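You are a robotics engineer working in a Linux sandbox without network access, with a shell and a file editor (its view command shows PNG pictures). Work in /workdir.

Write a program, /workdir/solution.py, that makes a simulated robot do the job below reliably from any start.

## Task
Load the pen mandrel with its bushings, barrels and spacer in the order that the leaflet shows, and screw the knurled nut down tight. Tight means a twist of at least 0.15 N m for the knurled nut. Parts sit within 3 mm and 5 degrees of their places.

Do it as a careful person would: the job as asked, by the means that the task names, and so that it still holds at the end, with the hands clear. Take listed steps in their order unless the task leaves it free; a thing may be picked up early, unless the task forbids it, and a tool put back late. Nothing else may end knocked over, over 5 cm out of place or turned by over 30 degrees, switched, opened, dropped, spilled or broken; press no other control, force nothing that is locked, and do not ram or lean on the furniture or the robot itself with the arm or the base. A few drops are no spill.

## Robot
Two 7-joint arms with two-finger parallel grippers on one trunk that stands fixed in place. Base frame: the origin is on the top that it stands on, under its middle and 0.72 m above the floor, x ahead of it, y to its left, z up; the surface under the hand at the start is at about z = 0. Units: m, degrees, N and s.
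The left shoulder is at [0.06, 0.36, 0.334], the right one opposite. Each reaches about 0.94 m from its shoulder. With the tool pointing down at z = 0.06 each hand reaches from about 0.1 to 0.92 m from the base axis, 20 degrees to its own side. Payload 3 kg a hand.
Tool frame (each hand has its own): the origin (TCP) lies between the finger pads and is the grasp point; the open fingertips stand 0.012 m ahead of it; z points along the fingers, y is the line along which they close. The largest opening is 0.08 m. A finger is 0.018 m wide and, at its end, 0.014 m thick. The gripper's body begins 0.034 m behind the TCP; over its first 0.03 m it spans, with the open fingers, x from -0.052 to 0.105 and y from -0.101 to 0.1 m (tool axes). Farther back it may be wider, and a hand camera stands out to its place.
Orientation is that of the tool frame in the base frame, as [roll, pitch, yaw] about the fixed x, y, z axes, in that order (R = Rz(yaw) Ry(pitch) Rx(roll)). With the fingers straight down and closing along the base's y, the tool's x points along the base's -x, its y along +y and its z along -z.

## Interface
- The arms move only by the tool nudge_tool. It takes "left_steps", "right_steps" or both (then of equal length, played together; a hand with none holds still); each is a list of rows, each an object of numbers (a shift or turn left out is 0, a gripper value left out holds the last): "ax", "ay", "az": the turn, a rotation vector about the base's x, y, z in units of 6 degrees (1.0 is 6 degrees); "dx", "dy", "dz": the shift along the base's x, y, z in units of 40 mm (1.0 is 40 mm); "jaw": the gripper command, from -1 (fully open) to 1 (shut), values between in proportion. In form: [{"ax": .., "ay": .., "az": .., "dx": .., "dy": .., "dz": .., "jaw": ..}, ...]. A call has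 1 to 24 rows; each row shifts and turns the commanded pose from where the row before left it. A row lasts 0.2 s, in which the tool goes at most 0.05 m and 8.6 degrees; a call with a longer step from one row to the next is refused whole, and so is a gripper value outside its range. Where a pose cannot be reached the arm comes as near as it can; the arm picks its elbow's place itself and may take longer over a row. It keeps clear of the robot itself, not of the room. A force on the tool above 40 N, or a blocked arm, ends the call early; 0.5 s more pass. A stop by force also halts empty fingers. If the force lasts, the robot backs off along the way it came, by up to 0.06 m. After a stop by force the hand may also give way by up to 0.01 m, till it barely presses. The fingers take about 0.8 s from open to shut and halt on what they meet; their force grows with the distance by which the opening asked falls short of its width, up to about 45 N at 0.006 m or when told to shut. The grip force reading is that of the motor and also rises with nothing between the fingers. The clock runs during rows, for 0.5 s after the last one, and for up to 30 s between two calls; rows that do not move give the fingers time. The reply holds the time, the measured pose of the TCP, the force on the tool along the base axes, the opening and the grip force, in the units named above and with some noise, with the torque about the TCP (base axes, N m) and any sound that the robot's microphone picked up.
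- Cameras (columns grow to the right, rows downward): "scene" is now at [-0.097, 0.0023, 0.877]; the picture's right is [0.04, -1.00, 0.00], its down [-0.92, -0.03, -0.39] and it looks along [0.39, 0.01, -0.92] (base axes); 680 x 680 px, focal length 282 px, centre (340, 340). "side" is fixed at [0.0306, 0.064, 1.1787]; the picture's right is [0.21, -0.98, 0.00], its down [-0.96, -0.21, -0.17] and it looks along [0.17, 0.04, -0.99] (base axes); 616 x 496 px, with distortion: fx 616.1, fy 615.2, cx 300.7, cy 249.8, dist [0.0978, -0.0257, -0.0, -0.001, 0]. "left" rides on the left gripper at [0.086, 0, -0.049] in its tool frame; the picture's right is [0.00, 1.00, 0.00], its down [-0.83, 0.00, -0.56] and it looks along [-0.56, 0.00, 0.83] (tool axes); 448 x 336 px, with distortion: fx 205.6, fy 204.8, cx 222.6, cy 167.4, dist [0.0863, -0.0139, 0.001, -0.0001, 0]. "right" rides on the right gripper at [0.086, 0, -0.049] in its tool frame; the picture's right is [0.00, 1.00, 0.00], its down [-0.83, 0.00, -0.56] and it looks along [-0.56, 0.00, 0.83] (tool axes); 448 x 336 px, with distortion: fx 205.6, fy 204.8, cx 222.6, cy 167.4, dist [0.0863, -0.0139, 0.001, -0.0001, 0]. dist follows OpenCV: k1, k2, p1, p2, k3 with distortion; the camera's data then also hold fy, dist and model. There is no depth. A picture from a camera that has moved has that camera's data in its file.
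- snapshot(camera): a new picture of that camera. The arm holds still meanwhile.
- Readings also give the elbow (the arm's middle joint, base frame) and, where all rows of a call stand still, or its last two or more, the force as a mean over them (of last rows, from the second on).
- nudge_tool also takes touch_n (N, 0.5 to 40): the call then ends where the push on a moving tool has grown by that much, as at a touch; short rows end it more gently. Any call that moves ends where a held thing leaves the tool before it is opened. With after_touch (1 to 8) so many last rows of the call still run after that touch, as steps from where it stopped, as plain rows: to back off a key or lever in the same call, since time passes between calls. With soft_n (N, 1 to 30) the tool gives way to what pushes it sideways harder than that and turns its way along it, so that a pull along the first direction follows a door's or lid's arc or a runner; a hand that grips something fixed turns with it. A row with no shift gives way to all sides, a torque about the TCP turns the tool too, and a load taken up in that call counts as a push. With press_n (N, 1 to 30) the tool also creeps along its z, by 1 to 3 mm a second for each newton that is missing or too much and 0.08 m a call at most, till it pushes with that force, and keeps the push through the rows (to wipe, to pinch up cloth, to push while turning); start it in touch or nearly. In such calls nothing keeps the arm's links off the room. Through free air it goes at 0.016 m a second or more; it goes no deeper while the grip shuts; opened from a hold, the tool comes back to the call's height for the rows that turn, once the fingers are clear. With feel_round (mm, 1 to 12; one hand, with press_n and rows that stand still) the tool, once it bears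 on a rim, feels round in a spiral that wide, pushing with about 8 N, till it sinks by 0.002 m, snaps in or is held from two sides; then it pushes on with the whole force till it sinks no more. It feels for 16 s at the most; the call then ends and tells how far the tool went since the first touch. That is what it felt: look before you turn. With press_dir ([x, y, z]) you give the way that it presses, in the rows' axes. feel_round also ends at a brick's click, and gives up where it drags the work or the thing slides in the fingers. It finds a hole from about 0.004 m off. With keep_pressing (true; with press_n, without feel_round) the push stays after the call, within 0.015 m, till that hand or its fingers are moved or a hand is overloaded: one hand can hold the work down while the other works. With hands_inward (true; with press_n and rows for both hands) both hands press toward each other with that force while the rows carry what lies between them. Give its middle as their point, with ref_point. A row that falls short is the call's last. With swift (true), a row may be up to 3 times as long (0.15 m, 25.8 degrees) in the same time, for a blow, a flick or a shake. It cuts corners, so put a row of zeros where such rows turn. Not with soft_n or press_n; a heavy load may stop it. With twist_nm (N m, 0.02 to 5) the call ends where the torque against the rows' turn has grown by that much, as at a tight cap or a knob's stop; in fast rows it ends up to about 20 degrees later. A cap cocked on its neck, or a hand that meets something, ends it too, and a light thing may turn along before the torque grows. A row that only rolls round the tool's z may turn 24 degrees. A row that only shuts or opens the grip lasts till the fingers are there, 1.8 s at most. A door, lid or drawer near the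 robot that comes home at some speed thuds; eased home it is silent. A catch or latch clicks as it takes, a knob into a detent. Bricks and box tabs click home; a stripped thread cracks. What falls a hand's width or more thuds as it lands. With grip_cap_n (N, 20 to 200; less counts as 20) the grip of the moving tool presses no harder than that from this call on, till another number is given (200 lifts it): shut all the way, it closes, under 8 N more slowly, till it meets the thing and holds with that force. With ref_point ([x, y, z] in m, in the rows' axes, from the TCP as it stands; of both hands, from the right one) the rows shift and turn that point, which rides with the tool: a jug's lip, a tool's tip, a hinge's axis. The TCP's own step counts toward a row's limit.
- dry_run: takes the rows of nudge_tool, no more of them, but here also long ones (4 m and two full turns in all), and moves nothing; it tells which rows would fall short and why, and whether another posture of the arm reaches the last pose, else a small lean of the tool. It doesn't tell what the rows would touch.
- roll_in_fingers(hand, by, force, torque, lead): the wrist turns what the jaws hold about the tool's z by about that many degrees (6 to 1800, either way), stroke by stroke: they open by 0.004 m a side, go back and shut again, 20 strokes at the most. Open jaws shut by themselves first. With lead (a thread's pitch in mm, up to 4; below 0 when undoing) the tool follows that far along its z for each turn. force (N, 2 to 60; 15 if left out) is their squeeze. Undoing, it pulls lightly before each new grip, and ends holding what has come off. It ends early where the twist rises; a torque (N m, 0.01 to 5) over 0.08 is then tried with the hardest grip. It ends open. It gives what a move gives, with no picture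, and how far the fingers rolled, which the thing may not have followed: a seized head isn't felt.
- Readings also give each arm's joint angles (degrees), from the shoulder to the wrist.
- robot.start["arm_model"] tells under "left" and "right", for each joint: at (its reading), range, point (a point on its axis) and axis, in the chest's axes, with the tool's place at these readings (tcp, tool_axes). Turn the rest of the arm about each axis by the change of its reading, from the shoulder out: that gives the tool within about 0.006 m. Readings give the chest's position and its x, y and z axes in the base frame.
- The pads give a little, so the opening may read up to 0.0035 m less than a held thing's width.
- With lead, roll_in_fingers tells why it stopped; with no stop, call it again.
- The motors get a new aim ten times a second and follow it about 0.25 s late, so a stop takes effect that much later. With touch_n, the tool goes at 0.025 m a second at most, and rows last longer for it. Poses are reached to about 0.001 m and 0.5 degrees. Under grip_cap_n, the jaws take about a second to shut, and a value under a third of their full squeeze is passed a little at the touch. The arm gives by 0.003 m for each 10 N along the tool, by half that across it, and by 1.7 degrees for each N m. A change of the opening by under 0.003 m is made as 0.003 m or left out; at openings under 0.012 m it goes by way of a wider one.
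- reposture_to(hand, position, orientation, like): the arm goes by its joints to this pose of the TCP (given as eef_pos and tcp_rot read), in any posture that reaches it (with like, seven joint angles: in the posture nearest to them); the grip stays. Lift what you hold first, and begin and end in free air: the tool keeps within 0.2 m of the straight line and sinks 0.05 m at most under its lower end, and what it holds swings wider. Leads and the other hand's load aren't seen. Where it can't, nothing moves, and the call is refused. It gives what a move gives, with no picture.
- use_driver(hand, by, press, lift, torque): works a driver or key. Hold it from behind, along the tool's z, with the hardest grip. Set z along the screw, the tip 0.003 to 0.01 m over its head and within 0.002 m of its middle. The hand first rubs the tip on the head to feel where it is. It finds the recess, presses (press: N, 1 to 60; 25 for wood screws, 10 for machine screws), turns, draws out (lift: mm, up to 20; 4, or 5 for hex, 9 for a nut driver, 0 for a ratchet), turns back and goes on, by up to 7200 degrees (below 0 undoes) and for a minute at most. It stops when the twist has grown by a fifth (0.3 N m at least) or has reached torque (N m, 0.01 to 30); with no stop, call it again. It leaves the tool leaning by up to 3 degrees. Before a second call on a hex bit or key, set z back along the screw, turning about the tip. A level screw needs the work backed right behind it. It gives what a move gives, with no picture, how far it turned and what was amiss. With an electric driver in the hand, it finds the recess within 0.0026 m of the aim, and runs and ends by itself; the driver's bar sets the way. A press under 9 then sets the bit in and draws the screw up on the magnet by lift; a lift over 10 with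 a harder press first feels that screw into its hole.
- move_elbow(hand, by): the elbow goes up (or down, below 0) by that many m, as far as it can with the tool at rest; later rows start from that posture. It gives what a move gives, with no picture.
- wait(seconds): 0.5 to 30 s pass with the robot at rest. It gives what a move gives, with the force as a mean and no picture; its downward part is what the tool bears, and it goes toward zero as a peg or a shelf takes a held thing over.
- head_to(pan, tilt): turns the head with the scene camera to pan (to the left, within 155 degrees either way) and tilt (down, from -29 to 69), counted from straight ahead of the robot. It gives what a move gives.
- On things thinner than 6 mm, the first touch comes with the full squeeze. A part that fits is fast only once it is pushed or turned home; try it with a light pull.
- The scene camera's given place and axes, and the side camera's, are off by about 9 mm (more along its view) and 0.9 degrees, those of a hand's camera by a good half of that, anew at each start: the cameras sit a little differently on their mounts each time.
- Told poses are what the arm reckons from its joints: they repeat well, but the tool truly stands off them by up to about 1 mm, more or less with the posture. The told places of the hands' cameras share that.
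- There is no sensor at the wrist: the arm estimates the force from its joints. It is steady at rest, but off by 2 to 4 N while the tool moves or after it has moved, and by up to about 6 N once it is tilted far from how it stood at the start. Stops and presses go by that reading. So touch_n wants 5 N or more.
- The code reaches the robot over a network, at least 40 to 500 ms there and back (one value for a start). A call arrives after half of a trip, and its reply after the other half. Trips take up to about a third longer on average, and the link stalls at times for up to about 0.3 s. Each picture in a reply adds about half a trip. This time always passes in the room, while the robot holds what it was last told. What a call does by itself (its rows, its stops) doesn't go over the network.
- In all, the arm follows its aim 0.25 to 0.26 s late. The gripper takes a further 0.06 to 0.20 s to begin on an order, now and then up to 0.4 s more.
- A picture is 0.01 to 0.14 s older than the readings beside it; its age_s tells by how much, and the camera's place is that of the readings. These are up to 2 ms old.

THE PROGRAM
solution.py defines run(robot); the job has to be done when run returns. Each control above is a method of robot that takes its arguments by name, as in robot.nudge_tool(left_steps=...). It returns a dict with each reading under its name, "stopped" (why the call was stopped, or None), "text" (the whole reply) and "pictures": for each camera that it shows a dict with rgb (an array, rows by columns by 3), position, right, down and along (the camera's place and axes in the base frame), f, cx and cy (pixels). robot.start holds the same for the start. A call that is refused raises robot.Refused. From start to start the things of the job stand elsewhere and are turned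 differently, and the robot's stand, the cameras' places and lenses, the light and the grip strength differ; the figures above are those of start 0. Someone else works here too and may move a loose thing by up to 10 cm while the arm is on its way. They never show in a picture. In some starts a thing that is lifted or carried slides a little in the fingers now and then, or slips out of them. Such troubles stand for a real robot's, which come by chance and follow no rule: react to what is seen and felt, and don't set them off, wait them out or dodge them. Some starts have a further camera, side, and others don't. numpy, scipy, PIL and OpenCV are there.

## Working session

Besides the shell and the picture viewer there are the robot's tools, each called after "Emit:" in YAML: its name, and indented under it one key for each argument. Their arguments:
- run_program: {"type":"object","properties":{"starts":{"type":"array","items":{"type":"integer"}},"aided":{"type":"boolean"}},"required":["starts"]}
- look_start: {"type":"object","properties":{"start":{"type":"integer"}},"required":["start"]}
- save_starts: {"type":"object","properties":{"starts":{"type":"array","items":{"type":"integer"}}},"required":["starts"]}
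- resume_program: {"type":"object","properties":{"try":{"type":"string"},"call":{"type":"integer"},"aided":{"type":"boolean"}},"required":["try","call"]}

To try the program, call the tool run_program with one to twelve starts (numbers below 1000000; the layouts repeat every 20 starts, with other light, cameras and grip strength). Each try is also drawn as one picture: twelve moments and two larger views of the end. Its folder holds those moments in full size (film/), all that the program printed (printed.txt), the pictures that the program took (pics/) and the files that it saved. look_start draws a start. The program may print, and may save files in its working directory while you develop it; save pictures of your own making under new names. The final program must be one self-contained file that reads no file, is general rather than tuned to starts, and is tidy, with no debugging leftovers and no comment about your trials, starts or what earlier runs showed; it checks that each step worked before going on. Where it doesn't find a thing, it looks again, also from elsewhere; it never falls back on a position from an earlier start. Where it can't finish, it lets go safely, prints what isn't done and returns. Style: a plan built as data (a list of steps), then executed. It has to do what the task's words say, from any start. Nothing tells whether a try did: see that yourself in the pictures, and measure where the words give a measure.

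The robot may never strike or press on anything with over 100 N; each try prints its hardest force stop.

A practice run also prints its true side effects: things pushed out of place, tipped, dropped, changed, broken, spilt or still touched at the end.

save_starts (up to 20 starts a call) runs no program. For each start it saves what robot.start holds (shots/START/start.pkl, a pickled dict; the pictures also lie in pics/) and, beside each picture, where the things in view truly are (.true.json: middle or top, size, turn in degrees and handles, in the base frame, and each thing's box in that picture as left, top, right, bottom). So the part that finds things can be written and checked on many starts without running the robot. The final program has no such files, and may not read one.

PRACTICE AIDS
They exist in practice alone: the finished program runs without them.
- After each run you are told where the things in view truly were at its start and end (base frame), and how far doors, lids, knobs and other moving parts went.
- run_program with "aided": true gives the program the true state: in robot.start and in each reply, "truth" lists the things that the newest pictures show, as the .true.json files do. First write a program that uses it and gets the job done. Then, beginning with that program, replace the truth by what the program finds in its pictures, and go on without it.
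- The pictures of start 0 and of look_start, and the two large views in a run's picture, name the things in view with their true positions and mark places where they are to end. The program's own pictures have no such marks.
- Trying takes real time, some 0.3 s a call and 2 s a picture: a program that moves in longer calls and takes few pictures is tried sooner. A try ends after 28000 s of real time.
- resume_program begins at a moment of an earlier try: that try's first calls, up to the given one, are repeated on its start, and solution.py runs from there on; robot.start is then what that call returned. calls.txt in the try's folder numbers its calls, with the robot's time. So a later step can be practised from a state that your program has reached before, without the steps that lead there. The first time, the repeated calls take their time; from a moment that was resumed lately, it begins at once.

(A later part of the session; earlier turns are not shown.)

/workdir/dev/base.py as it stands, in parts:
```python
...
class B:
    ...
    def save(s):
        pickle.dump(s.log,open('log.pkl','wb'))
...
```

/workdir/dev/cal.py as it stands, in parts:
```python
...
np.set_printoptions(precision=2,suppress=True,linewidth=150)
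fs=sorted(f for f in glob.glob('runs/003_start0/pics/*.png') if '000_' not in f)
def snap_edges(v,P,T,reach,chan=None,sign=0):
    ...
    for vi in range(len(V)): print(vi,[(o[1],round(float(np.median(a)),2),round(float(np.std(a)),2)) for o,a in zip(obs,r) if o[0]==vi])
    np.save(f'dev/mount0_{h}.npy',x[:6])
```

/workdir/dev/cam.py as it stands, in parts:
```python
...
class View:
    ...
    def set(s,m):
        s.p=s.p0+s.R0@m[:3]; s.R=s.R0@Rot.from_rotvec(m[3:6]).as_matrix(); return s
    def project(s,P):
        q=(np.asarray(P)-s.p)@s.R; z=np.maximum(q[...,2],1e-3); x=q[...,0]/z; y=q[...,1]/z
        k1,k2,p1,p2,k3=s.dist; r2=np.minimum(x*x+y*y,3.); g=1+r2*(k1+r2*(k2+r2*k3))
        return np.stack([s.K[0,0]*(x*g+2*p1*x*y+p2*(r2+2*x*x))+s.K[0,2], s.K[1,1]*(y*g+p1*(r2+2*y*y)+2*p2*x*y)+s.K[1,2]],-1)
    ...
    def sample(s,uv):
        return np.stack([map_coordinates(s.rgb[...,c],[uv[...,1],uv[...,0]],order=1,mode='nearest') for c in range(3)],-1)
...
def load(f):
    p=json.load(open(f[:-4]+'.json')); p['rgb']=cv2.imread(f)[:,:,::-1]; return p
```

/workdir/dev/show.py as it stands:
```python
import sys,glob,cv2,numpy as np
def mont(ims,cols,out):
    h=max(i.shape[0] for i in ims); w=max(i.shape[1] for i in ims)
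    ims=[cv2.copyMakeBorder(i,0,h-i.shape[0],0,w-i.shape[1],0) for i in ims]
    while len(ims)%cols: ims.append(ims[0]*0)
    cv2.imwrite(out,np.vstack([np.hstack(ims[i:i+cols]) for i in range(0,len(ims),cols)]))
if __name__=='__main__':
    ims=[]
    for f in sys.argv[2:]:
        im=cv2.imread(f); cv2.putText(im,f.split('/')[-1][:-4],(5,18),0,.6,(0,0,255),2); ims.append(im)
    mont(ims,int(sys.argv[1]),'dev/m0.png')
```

Emit:
run_program:
  starts: [0]
  aided: true

```text
start 0: the program ran to its end; ended at 122 s after 107 calls; force stops 1, the hardest at 40 N; side effects: none; picture: runs/004_start0/film.png
truly, at the start (base frame, m): steel bushing middle [0.161, 0.152, 0.007], turned -148.0 degrees; long walnut barrel middle [0.128, -0.167, 0.027], turned 45.0 degrees; brass bushing middle [0.317, 0.338, 0.006], turned -6.0 degrees; short maple barrel middle [0.124, 0.26, 0.021], turned -130.0 degrees; steel bushing middle [0.334, 0.101, 0.007], turned -31.0 degrees; mandrel spacer middle [0.325, -0.069, 0.006], turned 131.0 degrees; knurled nut middle [0.174, -0.065, 0.007], turned -161.0 degrees; ash turning square middle [0.655, -0.07, 0.62], turned -85.0 degrees
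truly, at the end (base frame, m): steel bushing middle [0.161, 0.152, 0.007], turned -148.0 degrees; long walnut barrel middle [0.128, -0.167, 0.027], turned 45.0 degrees; brass bushing middle [0.317, 0.338, 0.006], turned -6.0 degrees; short maple barrel middle [0.124, 0.26, 0.021], turned -130.0 degrees; steel bushing middle [0.25, 0.15, 0.041], turned -39.0 degrees; mandrel spacer middle [0.325, -0.069, 0.006], turned 131.0 degrees; knurled nut middle [0.174, -0.065, 0.007], turned -161.0 degrees; pen mandrel leaflet middle [0.594, 0.052, 0.133], turned -93.0 degrees
1.6, 147.5, 201.9] [-179.7, 0.2, -160.1] F [1.0, 1.3, 0.2] T [-0.17, 0.12, -0.06] w 0.0122 45.2 93.3 ["stopped in row 5 (right hand): the force on the tool changed by as much as was asked; the commanded pose now lies on the row's line, as far along as the tool got"]
 [252.1, 147.2, 221.7] [-179.9, -0.3, -160.1] F [0.6, 0.8, -1.9] T [-0.1, 0.2, -0.13] w 0.0122 45.2 94.4 []
 fine [250.9, 147.2, 207.1] [-179.9, -0.3, -160.0] F [0.1, -0.5, -1.2] T [0.0, 0.03, 0.1] w 0.0122 44.6 96.2 []
 fine [251.7, 146.5, 207.1] [-179.8, 0.2, -160.0] F [0.7, 0.5, -0.6] T [-0.08, 0.11, 0.02] w 0.0122 45.3 97.2 []
 fine [251.6, 147.0, 206.7] [179.8, 0.0, -160.0] F [1.3, 0.6, 0.4] T [0.01, 0.19, 0.09] w 0.0122 45.1 98.2 []
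 fine [250.3, 147.1, 207.0] [179.8, 0.0, -160.0] F [1.8, 0.1, 0.6] T [0.13, 0.24, -0.04] w 0.0122 45.1 99.4 []
OFF -2 [251.1, 146.7, 201.9] [179.8, 0.0, -160.0] F [0.9, -0.8, 0.1] T [0.08, 0.2, 0.14] w 0.0122 45.2 101.2 ["stopped in row 6 (right hand): the force on the tool changed by as much as was asked; the commanded pose now lies on the row's line, as far along as the tool got"]
 [251.0, 146.7, 221.8] [-179.7, -0.1, -159.9] F [0.0, 0.6, -1.5] T [-0.09, 0.09, -0.19] w 0.0122 45.7 102.2 []
 fine [250.2, 149.3, 207.6] [179.8, 0.1, -159.9] F [0.5, 2.1, -0.1] T [-0.14, 0.05, -0.06] w 0.012 44.9 104.0 []
 fine [251.1, 148.5, 207.4] [-179.7, -0.1, -159.9] F [0.7, 2.4, -1.0] T [-0.17, 0.08, -0.07] w 0.012 45.1 105.0 []
 fine [249.9, 148.0, 206.7] [180.0, 0.0, -160.2] F [1.7, 1.7, -1.3] T [-0.09, 0.2, 0.06] w 0.012 45.0 106.0 []
 fine [251.0, 149.3, 206.6] [180.0, 0.0, -160.2] F [1.4, 1.4, -1.5] T [-0.14, 0.23, 0.08] w 0.012 45.0 107.0 []
feel [250.2, 151.1, 154.2] [179.8, 0.2, -160.3] F [2.0, 1.5, 0.1] T [0.01, 0.22, 0.13] w 0.0116 44.7 116.4 ['the right tool went since the first touch: [-0.0002, 0.0006, 0.0]', 'stops so far: 1, the hardest at 40 N', 'stopped in row 6 (right hand): the force on the tool passed its limit at 40 N (the readings are from after the stop); the commanded pose is now the measured one']
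deep [250.0, 150.8, 164.8] [-179.8, 0.1, -159.8] F [2.4, 0.3, -3.1] T [0.05, 0.19, -0.15] w 0.0116 44.9 117.8 ['stops so far: 1, the hardest at 40 N']
open [250.0, 150.8, 164.7] [-179.8, 0.1, -159.8] F [2.5, 0.3, -3.1] T [0.05, 0.2, -0.15] w 0.0316 0.0 119.2 ['heard: thud', 'stops so far: 1, the hardest at 40 N']
 [250.0, 150.8, 164.7] [-179.8, 0.1, -159.8] F [2.5, 0.3, -3.1] T [0.05, 0.19, -0.15] w 0.0316 0.1 120.2 ['stops so far: 1, the hardest at 40 N']
```

```bash
cd /workdir; head -20 runs/004_start0/printed.txt | cut -c1-140; grep OFF runs/004_start0/printed.txt | cut -c1-70;  python3 - <<'E'
import cv2,sys,glob
sys.path.insert(0,'dev')
from show import mont
fs=sorted(f for f in glob.glob('runs/004_start0/pics/*.png') if '000_' not in f)
print([f.split('/')[-1] for f in fs])
ims=[cv2.resize(cv2.imread(f)[170:320,150:300],None,fx=2.5,fy=2.5,interpolation=cv2.INTER_CUBIC) for f in fs]
mont(ims[1:9],4,'dev/m0.png')
E
```

```text
still [334.1, 100.5, 40.7] [-179.9, 0.2, -160.0] F [1.6, 1.9, -0.3] T [-0.12, 0.26, 0.04] w 0.04 0.0 7.8 []
still [334.1, 100.5, 40.7] [-179.9, 0.2, -160.0] F [1.6, 1.9, -0.4] T [-0.11, 0.27, 0.05] w 0.04 0.1 8.8 []
+.2 [335.3, 100.6, 40.6] [-179.9, 0.2, -160.0] F [1.4, 1.1, -0.1] T [-0.02, 0.28, 0.02] w 0.04 0.1 9.8 []
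+.2 [335.3, 100.6, 40.7] [-179.9, 0.2, -160.0] F [1.4, 1.1, -0.2] T [-0.01, 0.28, 0.02] w 0.04 0.0 10.8 []
+.2 [335.2, 100.6, 40.7] [-179.9, 0.2, -160.0] F [1.4, 1.1, -0.2] T [-0.01, 0.28, 0.01] w 0.04 0.1 11.8 []
+.2 [335.2, 100.6, 40.7] [-179.9, 0.2, -160.0] F [1.4, 1.1, -0.1] T [-0.03, 0.28, 0.02] w 0.04 0.1 12.8 []
-.2 [335.2, 100.6, 40.7] [-179.9, 0.2, -160.0] F [1.4, 1.2, -0.2] T [-0.03, 0.28, 0.02] w 0.04 0.1 13.8 []
-.2 [335.2, 100.6, 40.7] [-179.9, 0.2, -160.0] F [1.4, 1.1, -0.2] T [-0.02, 0.28, 0.02] w 0.04 0.0 14.8 []
-.2 [335.2, 100.6, 40.7] [-179.9, 0.2, -160.0] F [1.5, 1.1, -0.1] T [-0.02, 0.28, 0.02] w 0.04 0.1 15.9 []
-.2 [335.2, 100.6, 40.7] [-179.9, 0.2, -160.0] F [1.5, 1.1, -0.1] T [-0.02, 0.29, 0.02] w 0.04 0.0 16.9 []
 fine [333.2, 101.3, 40.2] [-179.9, 0.2, -160.0] F [1.4, 0.7, -0.8] T [0.01, 0.22, -0.03] w 0.04 0.1 17.9 []
 fine [333.5, 101.0, 40.0] [180.0, -0.3, -160.0] F [2.0, 0.7, -1.1] T [0.04, 0.23, -0.12] w 0.04 0.0 18.9 []
 fine [334.7, 101.0, 40.1] [180.0, -0.3, -160.0] F [1.5, 0.1, -0.8] T [-0.01, 0.22, -0.01] w 0.04 0.1 19.9 []
 fine [333.8, 100.8, 39.9] [-179.9, 0.2, -160.0] F [1.9, -0.5, -2.3] T [0.1, 0.36, -0.04] w 0.04 0.1 20.9 []
down [333.5, 101.5, 12.7] [-179.9, 0.2, -160.0] F [1.5, 1.0, 0.5] T [0.06, 0.25, 0.05] w 0.04 0.2 23.3 ["stopped in row 8 (right hand): the 
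 fine [334.3, 100.2, 13.9] [179.9, -0.2, -160.1] F [0.6, 0.7, -1.2] T [0.07, 0.16, -0.01] w 0.04 0.0 24.3 []
 fine [334.0, 101.5, 12.9] [-179.9, 0.2, -160.0] F [0.6, 0.8, -0.5] T [0.0, 0.08, 0.04] w 0.04 0.1 25.3 []
 fine [334.4, 100.3, 13.7] [179.9, -0.3, -160.1] F [0.3, 1.7, -0.9] T [-0.19, 0.05, -0.11] w 0.04 0.0 26.3 []
 fine [333.9, 101.5, 13.8] [-179.9, 0.2, -160.0] F [0.3, 2.2, -0.7] T [-0.2, 0.09, -0.01] w 0.04 0.0 27.3 []
shut [333.9, 101.5, 13.8] [-179.9, 0.2, -160.0] F [0.3, 2.1, -0.7] T [-0.2, 0.11, 0.0] w 0.0124 45.2 28.7 []
OFF 2.0 [249.7, 150.9, 190.5] [-179.7, -0.1, -160.0] F [2.7, 0.0, 0.9]
OFF 1.5 [250.1, 150.3, 189.3] [-179.7, -0.1, -160.0] F [2.3, 1.7, -0.3
OFF 1.0 [249.9, 150.0, 195.4] [179.9, 0.0, -160.1] F [2.6, 1.8, -1.6] 
OFF 0.6 [250.0, 150.2, 199.6] [-179.6, -0.1, -160.1] F [1.7, 2.0, 0.0]
OFF 0 [249.8, 149.6, 200.0] [179.8, 0.1, -160.1] F [1.4, 2.2, -1.1] T 
OFF -0.6 [250.3, 148.5, 201.9] [179.9, 0.1, -160.1] F [1.2, -0.1, -1.2
OFF -1 [251.2, 148.3, 201.7] [-179.9, -0.3, -160.1] F [1.7, 1.2, 0.0] 
OFF -1.5 [251.6, 147.5, 201.9] [-179.7, 0.2, -160.1] F [1.0, 1.3, 0.2]
OFF -2 [251.1, 146.7, 201.9] [179.8, 0.0, -160.0] F [0.9, -0.8, 0.1] T
['004_right.png', '006_right.png', '030_right.png', '033_right.png', '036_right.png', '075_right.png', '120_right.png', '122_right.png', '125_right.png', '127_right.png']
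```

View /workdir/dev/m0.png

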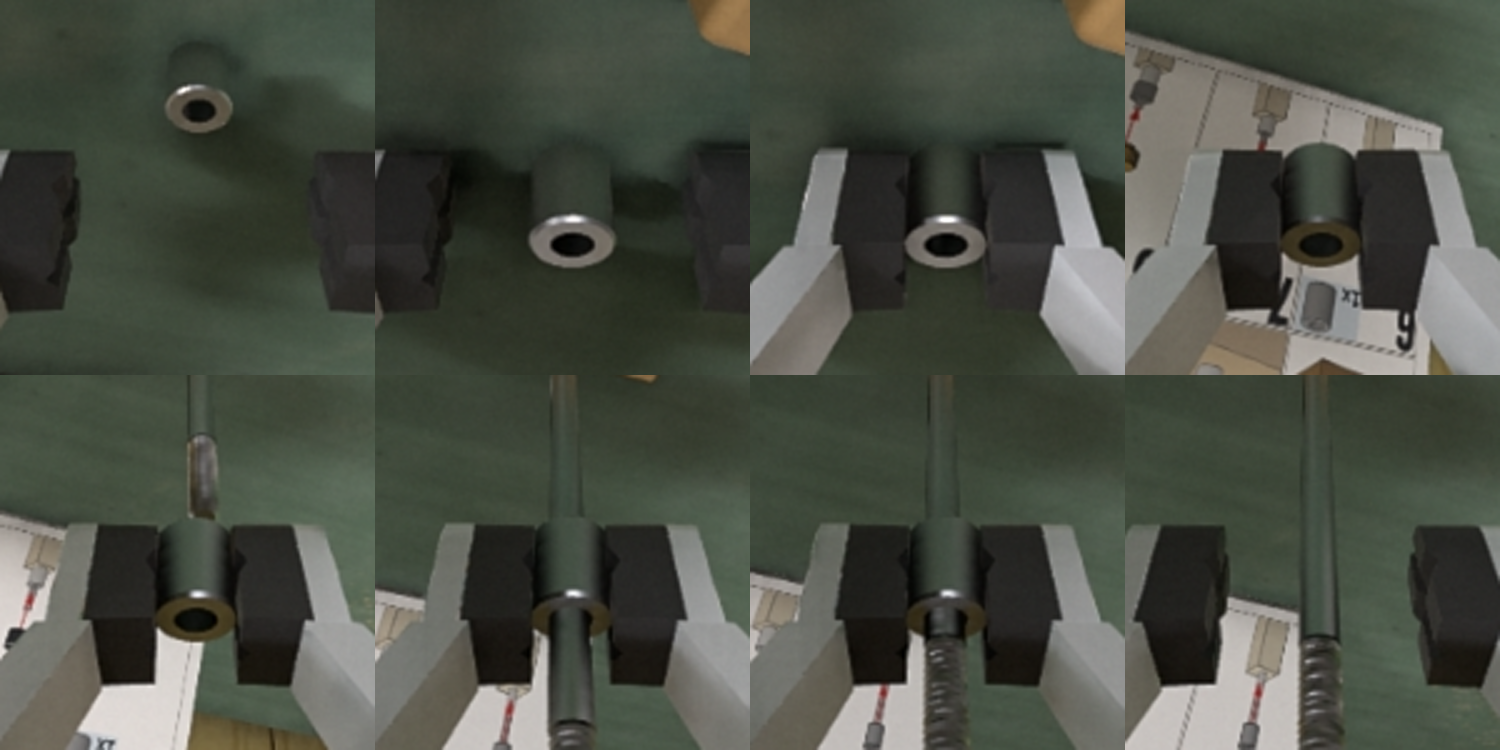

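```bash
cd /workdir; cat > dev/rodlook.py <<'E'
import sys; sys.path.insert(0,'dev')
from cam import *
from show import mont
np.set_printoptions(precision=2,suppress=True,linewidth=150)
fs=sorted(f for f in glob.glob('runs/003_start0/pics/*.png') if '000_' not in f)
ims=[]
for h,c in (('right',[.2509,.1486]),('left',[.2506,.1498])):
    m=np.load(f'dev/mount0_{h}.npy'); F=[f for f in fs if h in f]
    F=F[2:7]+F[9:]+(['runs/004_start0/pics/075_right.png','runs/004_start0/pics/125_right.png'] if h=='right' else [])
    for f in F:
        v=View(load(f),m); c3=np.r_[c,0]; d=v.p-c3; d[2]=0; d/=np.linalg.norm(d); e=np.array([-d[1],d[0],0])
        z=np.r_[np.arange(.195,.16,-.0002),np.arange(.16,.025,-.0008)]; s=np.arange(-.008,.00801,.000125)
        P=c3+s[None,:,None]*e+z[:,None,None]*np.array([0,0,1.])
        im=np.clip(v.sample(v.project(P))*1.6,0,255).astype(np.uint8)[:,:,::-1].copy()
        for k in (-24,24): im[::6,64+k]=(0,0,255)
        im[32,::4]=(0,255,255)
        cv2.putText(im,'%d'%np.degrees(np.arctan2(e[1],e[0])),(2,12),0,.45,(255,255,0),1)
        ims.append(im)
mont(ims,14,'dev/m0.png')
E
python3 dev/rodlook.py
```

```text
(no output)
```

View /workdir/dev/m0.png

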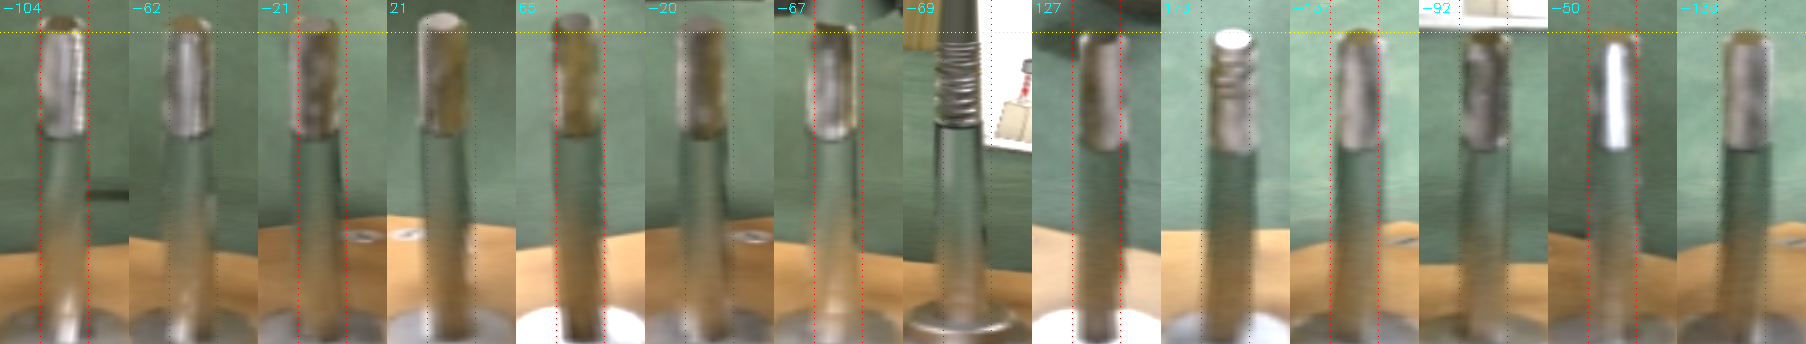

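```bash
cd /workdir; python3 - <<'E'
import cv2,sys,glob,numpy as np
sys.path.insert(0,'dev')
from show import mont
def z(f,x0,y0,w=110,h=110,k=7):
    im=cv2.imread(f)[y0:y0+h,x0:x0+w]; im=(255*(im/255.)**.7).astype(np.uint8); im=cv2.resize(im,None,fx=k,fy=k,interpolation=cv2.INTER_CUBIC)
    for x in range((x0+9)//10*10,x0+w,10): cv2.putText(im,str(x),(int((x-x0+.5)*k)-10,22),0,.4,(0,255,255),1); cv2.line(im,(int((x-x0+.5)*k),0),(int((x-x0+.5)*k),8),(0,255,255))
    for y in range((y0+9)//10*10,y0+h,10): cv2.putText(im,str(y),(10,int((y-y0+.5)*k)+4),0,.4,(0,255,255),1); cv2.line(im,(0,int((y-y0+.5)*k)),(8,int((y-y0+.5)*k)),(0,255,255))
    return im
mont([z('runs/003_start0/pics/008_right.png',50,220,100,95),z('runs/003_start0/pics/037_right.png',180,220,100,95)],2,'dev/m0.png')
E
```

```text
(no output)
```

View /workdir/dev/m0.png

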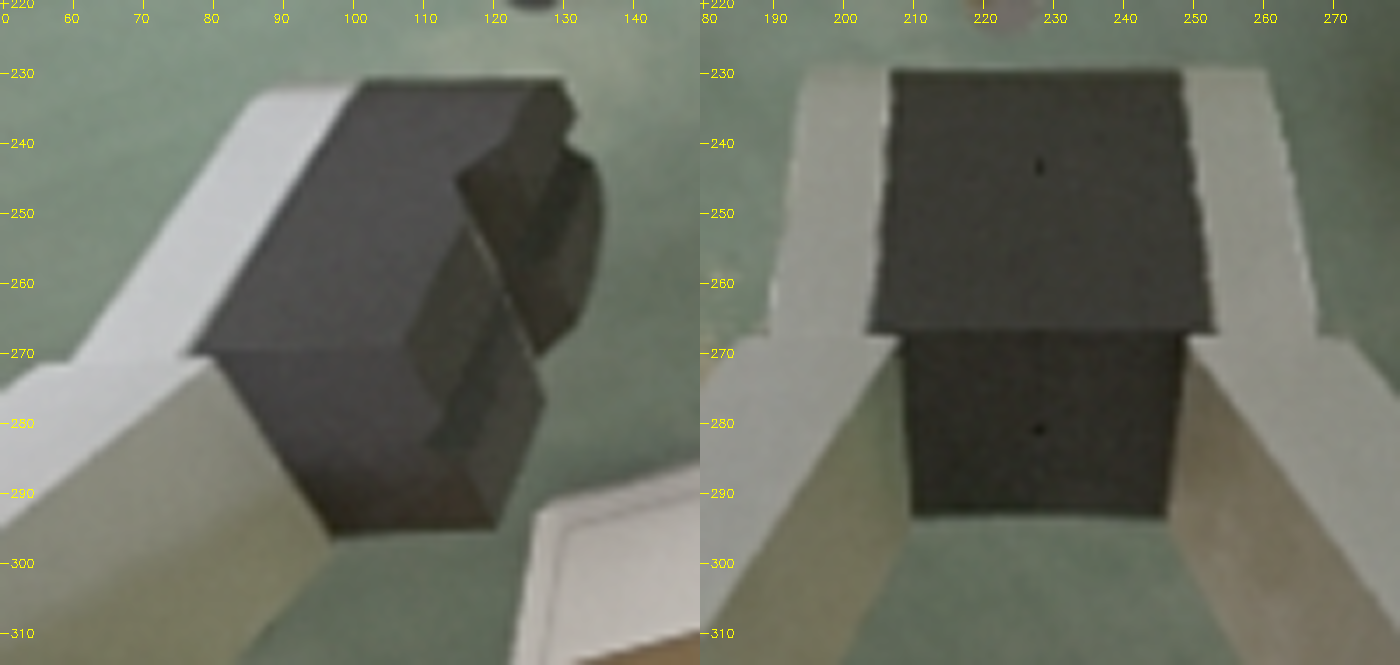

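```bash
cd /workdir; cat > dev/cal2.py <<'E'
import sys,pickle; sys.path.insert(0,'dev')
from cam import *
from scipy.ndimage import gaussian_filter1d, uniform_filter1d
from show import mont
np.set_printoptions(precision=2,suppress=True,linewidth=170)
N=[]
for s in range(20):
    d=pickle.load(open(f'shots/{s}/start.pkl','rb'))
    for h in ('left','right'):
        v=View(d['pictures'][h]); Rt=np.array(d['arm_model'][h]['tool_axes']).T
        N.append(np.r_[Rt.T@(v.p0-d[h+'_eef_pos'])*1e3,np.degrees(Rot.from_matrix(Rt.T@v.R0).as_euler('zyx'))])
N=np.array(N); print(N.mean(0),N.std(0))
pn=N.mean(0)[:3]/1e3; Rn=Rot.from_euler('zyx',N.mean(0)[3:],degrees=True).as_matrix()
fs=sorted(f for f in glob.glob('runs/003_start0/pics/*.png') if '000_' not in f)
def snap_edges(v,P,T,reach,chan=None,signed=False):
    uv=v.project(P); t=v.project(P+1e-4*T)-uv; t/=np.linalg.norm(t,axis=1)[:,None]; n=np.c_[t[:,1],-t[:,0]]
    s=np.arange(-reach,reach+.01,.25); pr=v.sample(uv[:,None]+s[None,:,None]*n[:,None])
    pr=uniform_filter1d(pr,3,axis=0,mode='nearest')
    g=gaussian_filter1d(pr,2.5,axis=1,order=1,mode='nearest')
    g=np.linalg.norm(g,axis=2) if chan is None else abs(g@chan)
    i=np.clip(g.argmax(1),1,len(s)-2); k=np.arange(len(i)); a,b,c=g[k,i-1],g[k,i],g[k,i+1]
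    off=s[i]+.25*np.clip(.5*(a-c)/np.minimum(a-2*b+c,-1e-9),-1,1)
    ok=(uv>3).all(1)&(uv[:,0]<444)&(uv[:,1]<332)&(abs(off)<reach-.3)
    return uv+off[:,None]*n,n,b*ok
ez=np.array([0,0,1.]); t=np.linspace(0,1,12)[:,None]
def seg(a,b): a=np.array(a);b=np.array(b); return a+(b-a)*t,(b-a)/np.linalg.norm(b-a)+0*t
def model(x,g,v):
    c=np.r_[x[6:8],0]; a=x[8]; hx,hy,hz=g[:3]; ex=np.array([np.cos(a),np.sin(a),0]); ey=np.array([-ex[1],ex[0],0]); out=[]
    for nrm,h,tan,l in [(ex,hx,ey,hy),(-ex,hx,-ey,hy),(ey,hy,-ex,hx),(-ey,hy,ex,hx)]:
        out.append((*seg(c+nrm*h-tan*l*.85+ez*hz,c+nrm*h+tan*l*.85+ez*hz),(v.p-c)@nrm-h))
    Rt=v.R0@Rn.T; pt=v.p0-Rt@pn; xf,xb,zt,zb,t1,t2=g[3:9]
    for s in (1,-1):
        w=v.w/2
        for a,b in [((xf,w+.002,zt),(xf,w+.007,zt)),((xf,w+t1,.010),(xf,w+t1,-.004)),((.006,w+t2,zb),(-.007,w+t2,zb)),((xb,w+.002,zb),(xb,w+.006,zb))]:
            out.append((*seg(pt+Rt@(np.array(a)*[1,s,1]),pt+Rt@(np.array(b)*[1,s,1])),-1))
    return out
H=('right','left'); V={h:[View(load(f)) for f in fs if h in f] for h in H}
for h in H:
    for v in V[h]: v.w=.08
    V[h][-1].w=0
X={h:np.r_[np.load(f'dev/mount0_{h}.npy'),.2505,.149,0] for h in H}
g0=np.array([.038,.0555,.02,.0088,-.0088,.012,-.0065,.0085,.0075]); g=g0.copy()
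for reach in (6,6,4,3,2,2):
    obs=[]
    for hi,h in enumerate(H):
      for vi,v in enumerate(V[h]):
        v.set(X[h])
        for k,(P,T,side) in enumerate(model(X[h],g,v)):
            if 0<side<.05 or (side>0 and reach>3) or (k>=4 and v.w==0 and k%4 in (1,2)): continue
            q,n,w=snap_edges(v,P,T,reach if k>3 else min(reach,3),np.array([1,-1,0]) if k<4 and side<0 else None); obs.append((h,vi,k,q,n,w>.3))
    def res(z,full=False):
        XX={'right':z[:9],'left':z[9:18]}; gg=z[18:]
        M={h:[model(XX[h],gg,v.set(XX[h])) for v in V[h]] for h in H}
        r=[((V[h][vi].project(M[h][vi][k][0])-q)*n).sum(1)*w*(1 if k<4 or full else .5) for h,vi,k,q,n,w in obs]
        if full: return r
        return np.r_[np.concatenate(r),(gg-g0)/np.array([2,2,2,.01,1,.01,1,1,1])*300,z[3:6]*30,z[12:15]*30]
    z=least_squares(res,np.r_[X['right'],X['left'],g],loss='soft_l1',f_scale=.3,x_scale=1e-3).x
    X={'right':z[:9],'left':z[9:18]}; g=z[18:]
print('g',g*1e3)
r=res(z,True)
for h in H:
    x=X[h]; print(h,'mount mm',x[:3]*1e3,'deg',np.degrees(x[3:6]),'base',x[6:8]*1e3,np.degrees(x[8]).round(2)); np.save(f'dev/mount1_{h}.npy',x)
    for vi in range(len(V[h])): print(vi,' '.join('%d:%.2f'%(o[2],np.median(a)) for o,a in zip(obs,r) if o[:2]==(h,vi)))
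E
python3 dev/cal2.py; sed -i "s/m=np.load(f'dev\/mount0_{h}.npy');/m=np.load(f'dev\/mount1_{h}.npy'); c=m[6:8];/" dev/rodlook.py; python3 dev/rodlook.py
```

```text
[ 86.1   -0.02 -48.91  89.99 -34.22  -0.02] [0.77 0.81 0.24 0.05 0.05 0.05]
g [38.4  56.26 15.87  8.8  -6.31 12.   -5.24 11.72  9.02]
right mount mm [-2.62  2.68  7.82] deg [-0.69  0.2  -0.16] base [251.05 148.7 ] 0.2
0 0:0.22 1:-0.03 2:0.15 4:-0.30 5:-0.13 6:-0.00 7:0.50 8:-0.18 9:-0.09 10:-0.19 11:0.12
1 0:0.06 2:0.04 3:-0.16 4:-0.03 5:-0.18 6:0.16 7:0.12 8:-0.03 9:0.08 10:0.06 11:0.17
2 0:0.06 2:-0.28 3:0.13 4:-0.19 5:-0.20 6:0.25 7:0.07 8:-0.11 9:0.02 10:-0.03 11:0.22
3 0:-0.07 2:-0.11 3:0.03 4:-0.07 5:-0.14 6:0.16 7:0.14 8:-0.11 9:-0.01 10:-0.35 11:0.40
4 0:-0.08 1:0.14 2:-0.05 4:0.42 5:-0.19 6:0.11 7:0.31 8:-0.05 9:0.03 10:-0.26 11:0.14
5 0:-0.04 1:0.05 2:0.20 4:-0.20 5:-0.15 6:0.07 7:0.21 8:-0.11 9:-0.07 10:0.07 11:0.02
6 1:-0.16 2:0.18 3:-0.17 4:0.04 5:-0.11 6:0.16 7:0.26 8:-0.10 9:0.15 10:0.19 11:0.18
7 1:-0.32 2:-0.18 3:0.11 4:0.73 5:-0.04 6:0.06 7:0.19 8:-0.62 9:-0.07 10:0.23 11:0.18
8 0:0.03 1:-0.02 2:0.02 4:0.76 5:-0.19 6:0.08 7:0.19 8:-0.04 9:0.00 10:-0.12 11:0.05
9 0:-0.13 1:0.12 2:0.11 4:-0.07 7:0.17 8:-0.06 11:-0.08
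left mount mm [ 1.74 -5.6   8.79] deg [-0.58  0.42 -0.24] base [250.6  149.86] 0.09
0 0:0.25 2:0.17 3:-0.19 4:-0.06 5:0.32 6:-0.21 7:-0.10 8:0.03 9:0.01 10:-0.11 11:0.08
1 1:0.16 2:0.05 3:0.07 4:-0.13 5:0.13 6:-0.44 7:0.14 8:0.01 9:-0.05 10:0.00 11:0.07
2 1:0.00 2:0.08 3:-0.06 4:-0.14 5:0.00 6:-0.60 7:0.12 8:0.05 9:-0.06 10:0.00 11:0.01
3 0:0.03 1:0.14 3:-0.06 4:-0.10 5:-0.04 6:-0.59 7:0.09 8:0.01 9:0.01 10:0.14 11:-0.00
4 0:-0.09 3:0.19 4:-0.07 5:0.19 6:-0.17 7:-0.06 8:-0.04 9:-0.00 10:-0.17 11:-0.44
5 0:0.00 1:-0.21 2:-0.17 3:0.04 4:-0.16 5:0.38 6:0.08 7:-0.07 8:-0.04 9:-0.05 10:-0.01 11:0.22
6 0:0.18 2:-0.03 4:-0.18 5:0.37 6:-0.28 7:0.01 8:-0.01 9:-0.02 10:0.02 11:0.07
7 0:-0.02 2:-0.04 3:0.07 4:-0.25 5:0.30 6:-0.33 7:0.04 8:0.03 9:-0.04 10:0.08 11:0.17
8 0:-0.18 3:-0.02 4:-0.06 5:0.26 6:-0.35 7:0.07 8:-0.03 9:-0.05 10:-0.08 11:0.08
9 0:-0.19 3:0.08 4:0.10 7:-0.13 8:0.22 11:0.20
```

View /workdir/dev/m0.png

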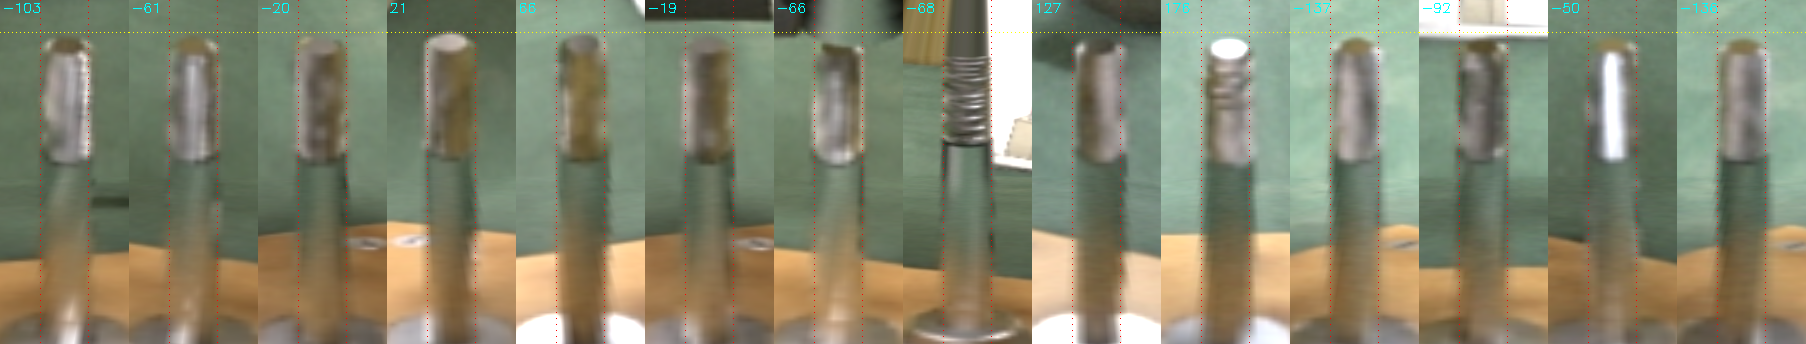

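```bash
cd /workdir; python3 - <<'E'
import sys,pickle,re; sys.path.insert(0,'dev')
from cam import *
np.set_printoptions(precision=2,suppress=True,linewidth=170)
Rn=Rot.from_euler('zyx',[90,-34.22,0],degrees=True).as_matrix(); pn=np.array([.086,0,-.049])
for s in range(5):
    d=pickle.load(open(f'shots/{s}/start.pkl','rb'))
    for h in ('left','right'):
        v=View(d['pictures'][h]); Rt=v.R0@Rn.T
        print(s,h,(v.p0-Rt@pn-d[h+'_eef_pos'])*1e3,(np.array(d['arm_model'][h]['tcp'])+d['chest position']-d[h+'_eef_pos'])*1e3)
fs=sorted(f for f in glob.glob('runs/003_start0/pics/*.png') if '000_' not in f)
L=[]
for l in open('runs/003_start0/printed.txt'):
    m=re.match(r'go (\w+) \[(.*?)\] err mm \[(.*?)\]',l)
    if m: L.append((m[1],np.array(m[2].split(),float)+np.array(m[3].split(),float)/1e3))
for h in ('right','left'):
    P=[p for a,p in L if a==h]; F=[f for f in fs if h in f]
    for i,f in enumerate(F):
        p=P[2+2*i] if i<9 else P[21]
        v=View(load(f)); Rt=v.R0@Rn.T; e=(v.p0-Rt@pn-p)*1e3; print(h,i,e,Rt.T@e)
E
```

```text
0 left [ 0.17 -0.07 -0.07] [-0.1  0.  -0.2]
0 right [ 0.62 -1.86  0.01] [ 0.   0.  -0.2]
1 left [-0.2  -0.07 -0.41] [-0.1  0.2 -0.1]
1 right [1.18 0.93 0.1 ] [-0.1  0.1  0. ]
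2 left [-0.09 -0.04 -0.29] [ 0.   0.  -0.1]
2 right [0.83 1.79 0.14] [ 0.1  0.1 -0. ]
3 left [-0.13 -0.19 -0.36] [ 0.  -0.2  0.2]
3 right [-2.66 -1.04 -0.71] [ 0.  -0.1  0.5]
4 left [ 0.14 -0.03  0.08] [ 0.2 -0.1  0.1]
4 right [ 1.26  0.19 -0.09] [ 0.   0.1 -0.1]
right 0 [ 0.81 -1.54  0.51] [ 1.27 -1.29  0.03]
right 1 [ 0.55 -2.07  0.27] [-1.11 -1.77 -0.57]
right 2 [ 0.55 -2.17  0.04] [-1.27 -1.85 -0.04]
right 3 [ 0.46 -1.98  0.12] [ 0.41 -1.99 -0.11]
right 4 [ 0.55 -1.8  -0.11] [ 1.49 -1.14  0.12]
right 5 [ 0.63 -1.55  0.25] [ 1.67  0.07 -0.25]
right 6 [ 0.72 -1.81 -0.08] [1.3  1.45 0.07]
right 7 [ 0.88 -1.72 -0.1 ] [1.35 1.31 0.47]
right 8 [ 0.51 -1.75  0.41] [ 1.47 -1.08 -0.41]
right 9 [ 0.59 -1.73 -0.17] [ 1.43 -1.14  0.18]
left 0 [-0.05  0.21 -0.24] [0.07 0.1  0.3 ]
left 1 [-0.29  0.05 -0.29] [-0.26 -0.23  0.23]
left 2 [ 0.08 -0.01 -0.24] [0.06 0.06 0.24]
left 3 [ 0.15  0.43 -0.21] [0.44 0.11 0.2 ]
left 4 [ 0.05  0.09 -0.31] [0.04 0.1  0.31]
left 5 [ 0.15 -0.02 -0.17] [-0.15 -0.    0.17]
left 6 [ 0.46 -0.07 -0.04] [-0.31 -0.35  0.04]
left 7 [ 0.31 -0.06  0.1 ] [-0.17 -0.24 -0.15]
left 8 [ 0.21 -0.13  0.09] [-0.23  0.08 -0.09]
left 9 [ 0.25  0.04 -0.09] [-0.13  0.22  0.09]
```

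```bash
cd /workdir; python3 - <<'E'
s=open('dev/cal2.py').read()
a=s.index('N=[]'); b=s.index('fs=sorted')
s=s[:a]+"Rn=Rot.from_euler('zyx',[90,-34.22,0],degrees=True).as_matrix(); pn=np.array([.086,0,-.049])\n"+s[b:]
s=s.replace("    V[h][-1].w=0\n","""    V[h][-1].w=0
for f,w in (('004',.04),('006',.04),('030',.04),('075',.0122),('125',.0316),('127',.0316)):
    v=View(load(f'runs/004_start0/pics/{f}_right.png')); v.w=w; v.only=True; V['right'].append(v)
for v in V['right']: v.p0=v.p0-np.array([.0006,-.0018,0])
""")
s=s.replace("if 0<side<.05 or","if (k<4 and hasattr(v,'only')) or 0<side<.05 or")
s=s.replace("(k>=4 and v.w==0 and k%4 in (1,2))","(k>=4 and v.w==0 and k%4 in (1,2) and reach>4)")
s=s.replace("w=v.w/2","w=v.w/2+(g[9] if v.w==0 else 0)").replace(".0085,.0075])",".0095,.008,0])").replace("[2,2,2,.01,1,.01,1,1,1]","[2,2,2,.01,3,3,3,3,3,3]")
s=s.replace("for vi in range(len(V[h])): print","for vi in range(9,len(V[h])): print")
open('dev/cal2.py','w').write(s)
s=open('dev/rodlook.py').read()
s=s.replace("v=View(load(f),m);","v=View(load(f),m); v.p0=v.p0-np.array([.0006,-.0018,0])*(h=='right'); v.set(m);")
open('dev/rodlook.py','w').write(s)
E
python3 dev/cal2.py; python3 dev/rodlook.py
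```

```text
g [38.07 55.66 20.13  8.8  -7.35  7.78 -8.05  9.52  7.98 -1.17]
right mount mm [-2.36  6.76  7.44] deg [-0.16  0.15 -0.15] base [250.42 150.41] 0.18
9 0:-0.11 1:0.04 2:0.08 4:0.04 5:0.36 6:0.10 7:-0.04 8:-0.20 9:-0.07 10:0.32 11:0.07
10 4:0.17 5:-0.08 6:0.14 7:0.02 8:-0.09 9:0.00 10:-0.06 11:0.23
11 4:0.09 5:-0.08 6:0.14 7:0.11 8:-0.08 9:0.04 10:-0.08 11:0.18
12 4:-0.74 5:-0.06 6:0.14 7:0.27 8:0.34 9:0.07 10:-0.06 11:0.01
13 4:-0.04 5:0.13 6:0.08 7:-0.12 8:-0.15 9:-0.00 10:0.21 11:0.15
14 4:-0.03 5:-0.14 6:0.04 7:-0.06 8:-0.15 9:0.14 10:0.11 11:0.36
15 4:-0.05 5:-0.13 6:0.02 7:0.02 8:-0.16 9:0.17 10:0.10 11:0.25
left mount mm [ 1.8  -1.09  8.41] deg [ 0.02  0.39 -0.2 ] base [250.49 149.79] 0.02
9 0:-0.11 3:0.10 4:0.13 5:0.33 6:0.04 7:-0.14 8:0.15 9:0.23 10:0.35 11:0.19
```

View /workdir/dev/m0.png

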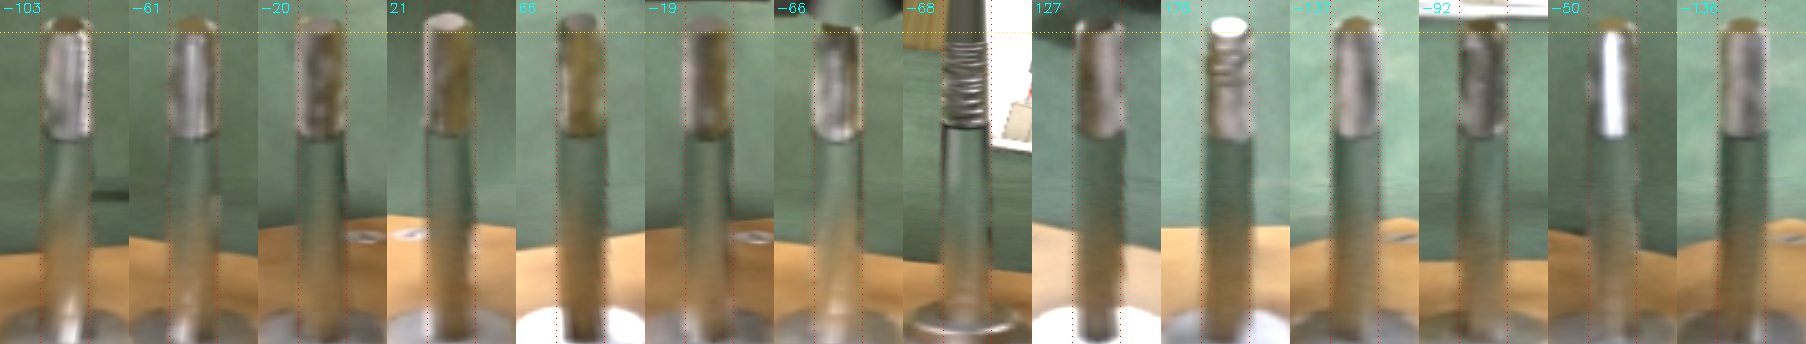

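```bash
cd /workdir; cat > dev/geo.py <<'E'
import sys,pickle; sys.path.insert(0,'dev')
from cam import *
from show import mont
def V(f):
    h='right' if 'right' in f else 'left'; v=View(load(f)); v.p0=v.p0-np.array([.0006,-.0018,0])*(h=='right'); return v.set(np.load(f'dev/mount1_{h}.npy'))
def draw(v,k=2):
    im=cv2.resize((255*(v.rgb/255)**.7).astype(np.uint8)[:,:,::-1],None,fx=k,fy=k,interpolation=cv2.INTER_CUBIC)
    def pl(P,c=(0,0,255)):
        P=np.array(P,float); P=np.concatenate([np.linspace(a,b,8) for a,b in zip(P[:-1],P[1:])]); P=P[(P-v.p)@v.R[:,2]>.03]
        if len(P): cv2.polylines(im,[((v.project(P)+.5)*k-.5).astype(np.int32)],False,c,1)
    a=np.linspace(0,6.283,30)
    def circ(c,r): pl(np.c_[c[0]+r*np.cos(a),c[1]+r*np.sin(a),c[2]+0*a])
    circ((0,0,0),.052); circ((0,0,.05),.052)
    for z in (.095,): pl([[.075,.03,z],[.075,-.03,z],[-.11,-.03,z],[-.11,.03,z],[.075,.03,z]],(0,255,255))
    pl([[-.02,0,.095],[-.16,0,.8]],(0,255,0))
    for y in (.36,-.36):
        circ((.06,y,0),.072); circ((.06,y,.14),.058); pl([[.06,y+.075,0],[-.07,y+.095,0],[-.09,y,0],[-.07,y-.095,0],[.06,y-.075,0]])
    yaw=np.radians(-93+90); R=Rot.from_euler('z',yaw).as_matrix(); c=np.array([.594,.052,0])
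    pl(np.array([[-.0965,-.21,0],[-.0965,.21,0],[.04,.21,.265],[.04,-.21,.265],[-.0965,-.21,0]])@R.T+c,(255,0,255))
    return im
ims=[draw(V('runs/002_start0/pics/037_right.png')),draw(V('runs/003_start0/pics/053_left.png')),draw(V('runs/003_start0/pics/046_left.png')),draw(V('runs/002_start0/pics/005_left.png'))]
mont(ims,2,'dev/m0.png')
E
python3 dev/geo.py
```

```text
(no output)
```

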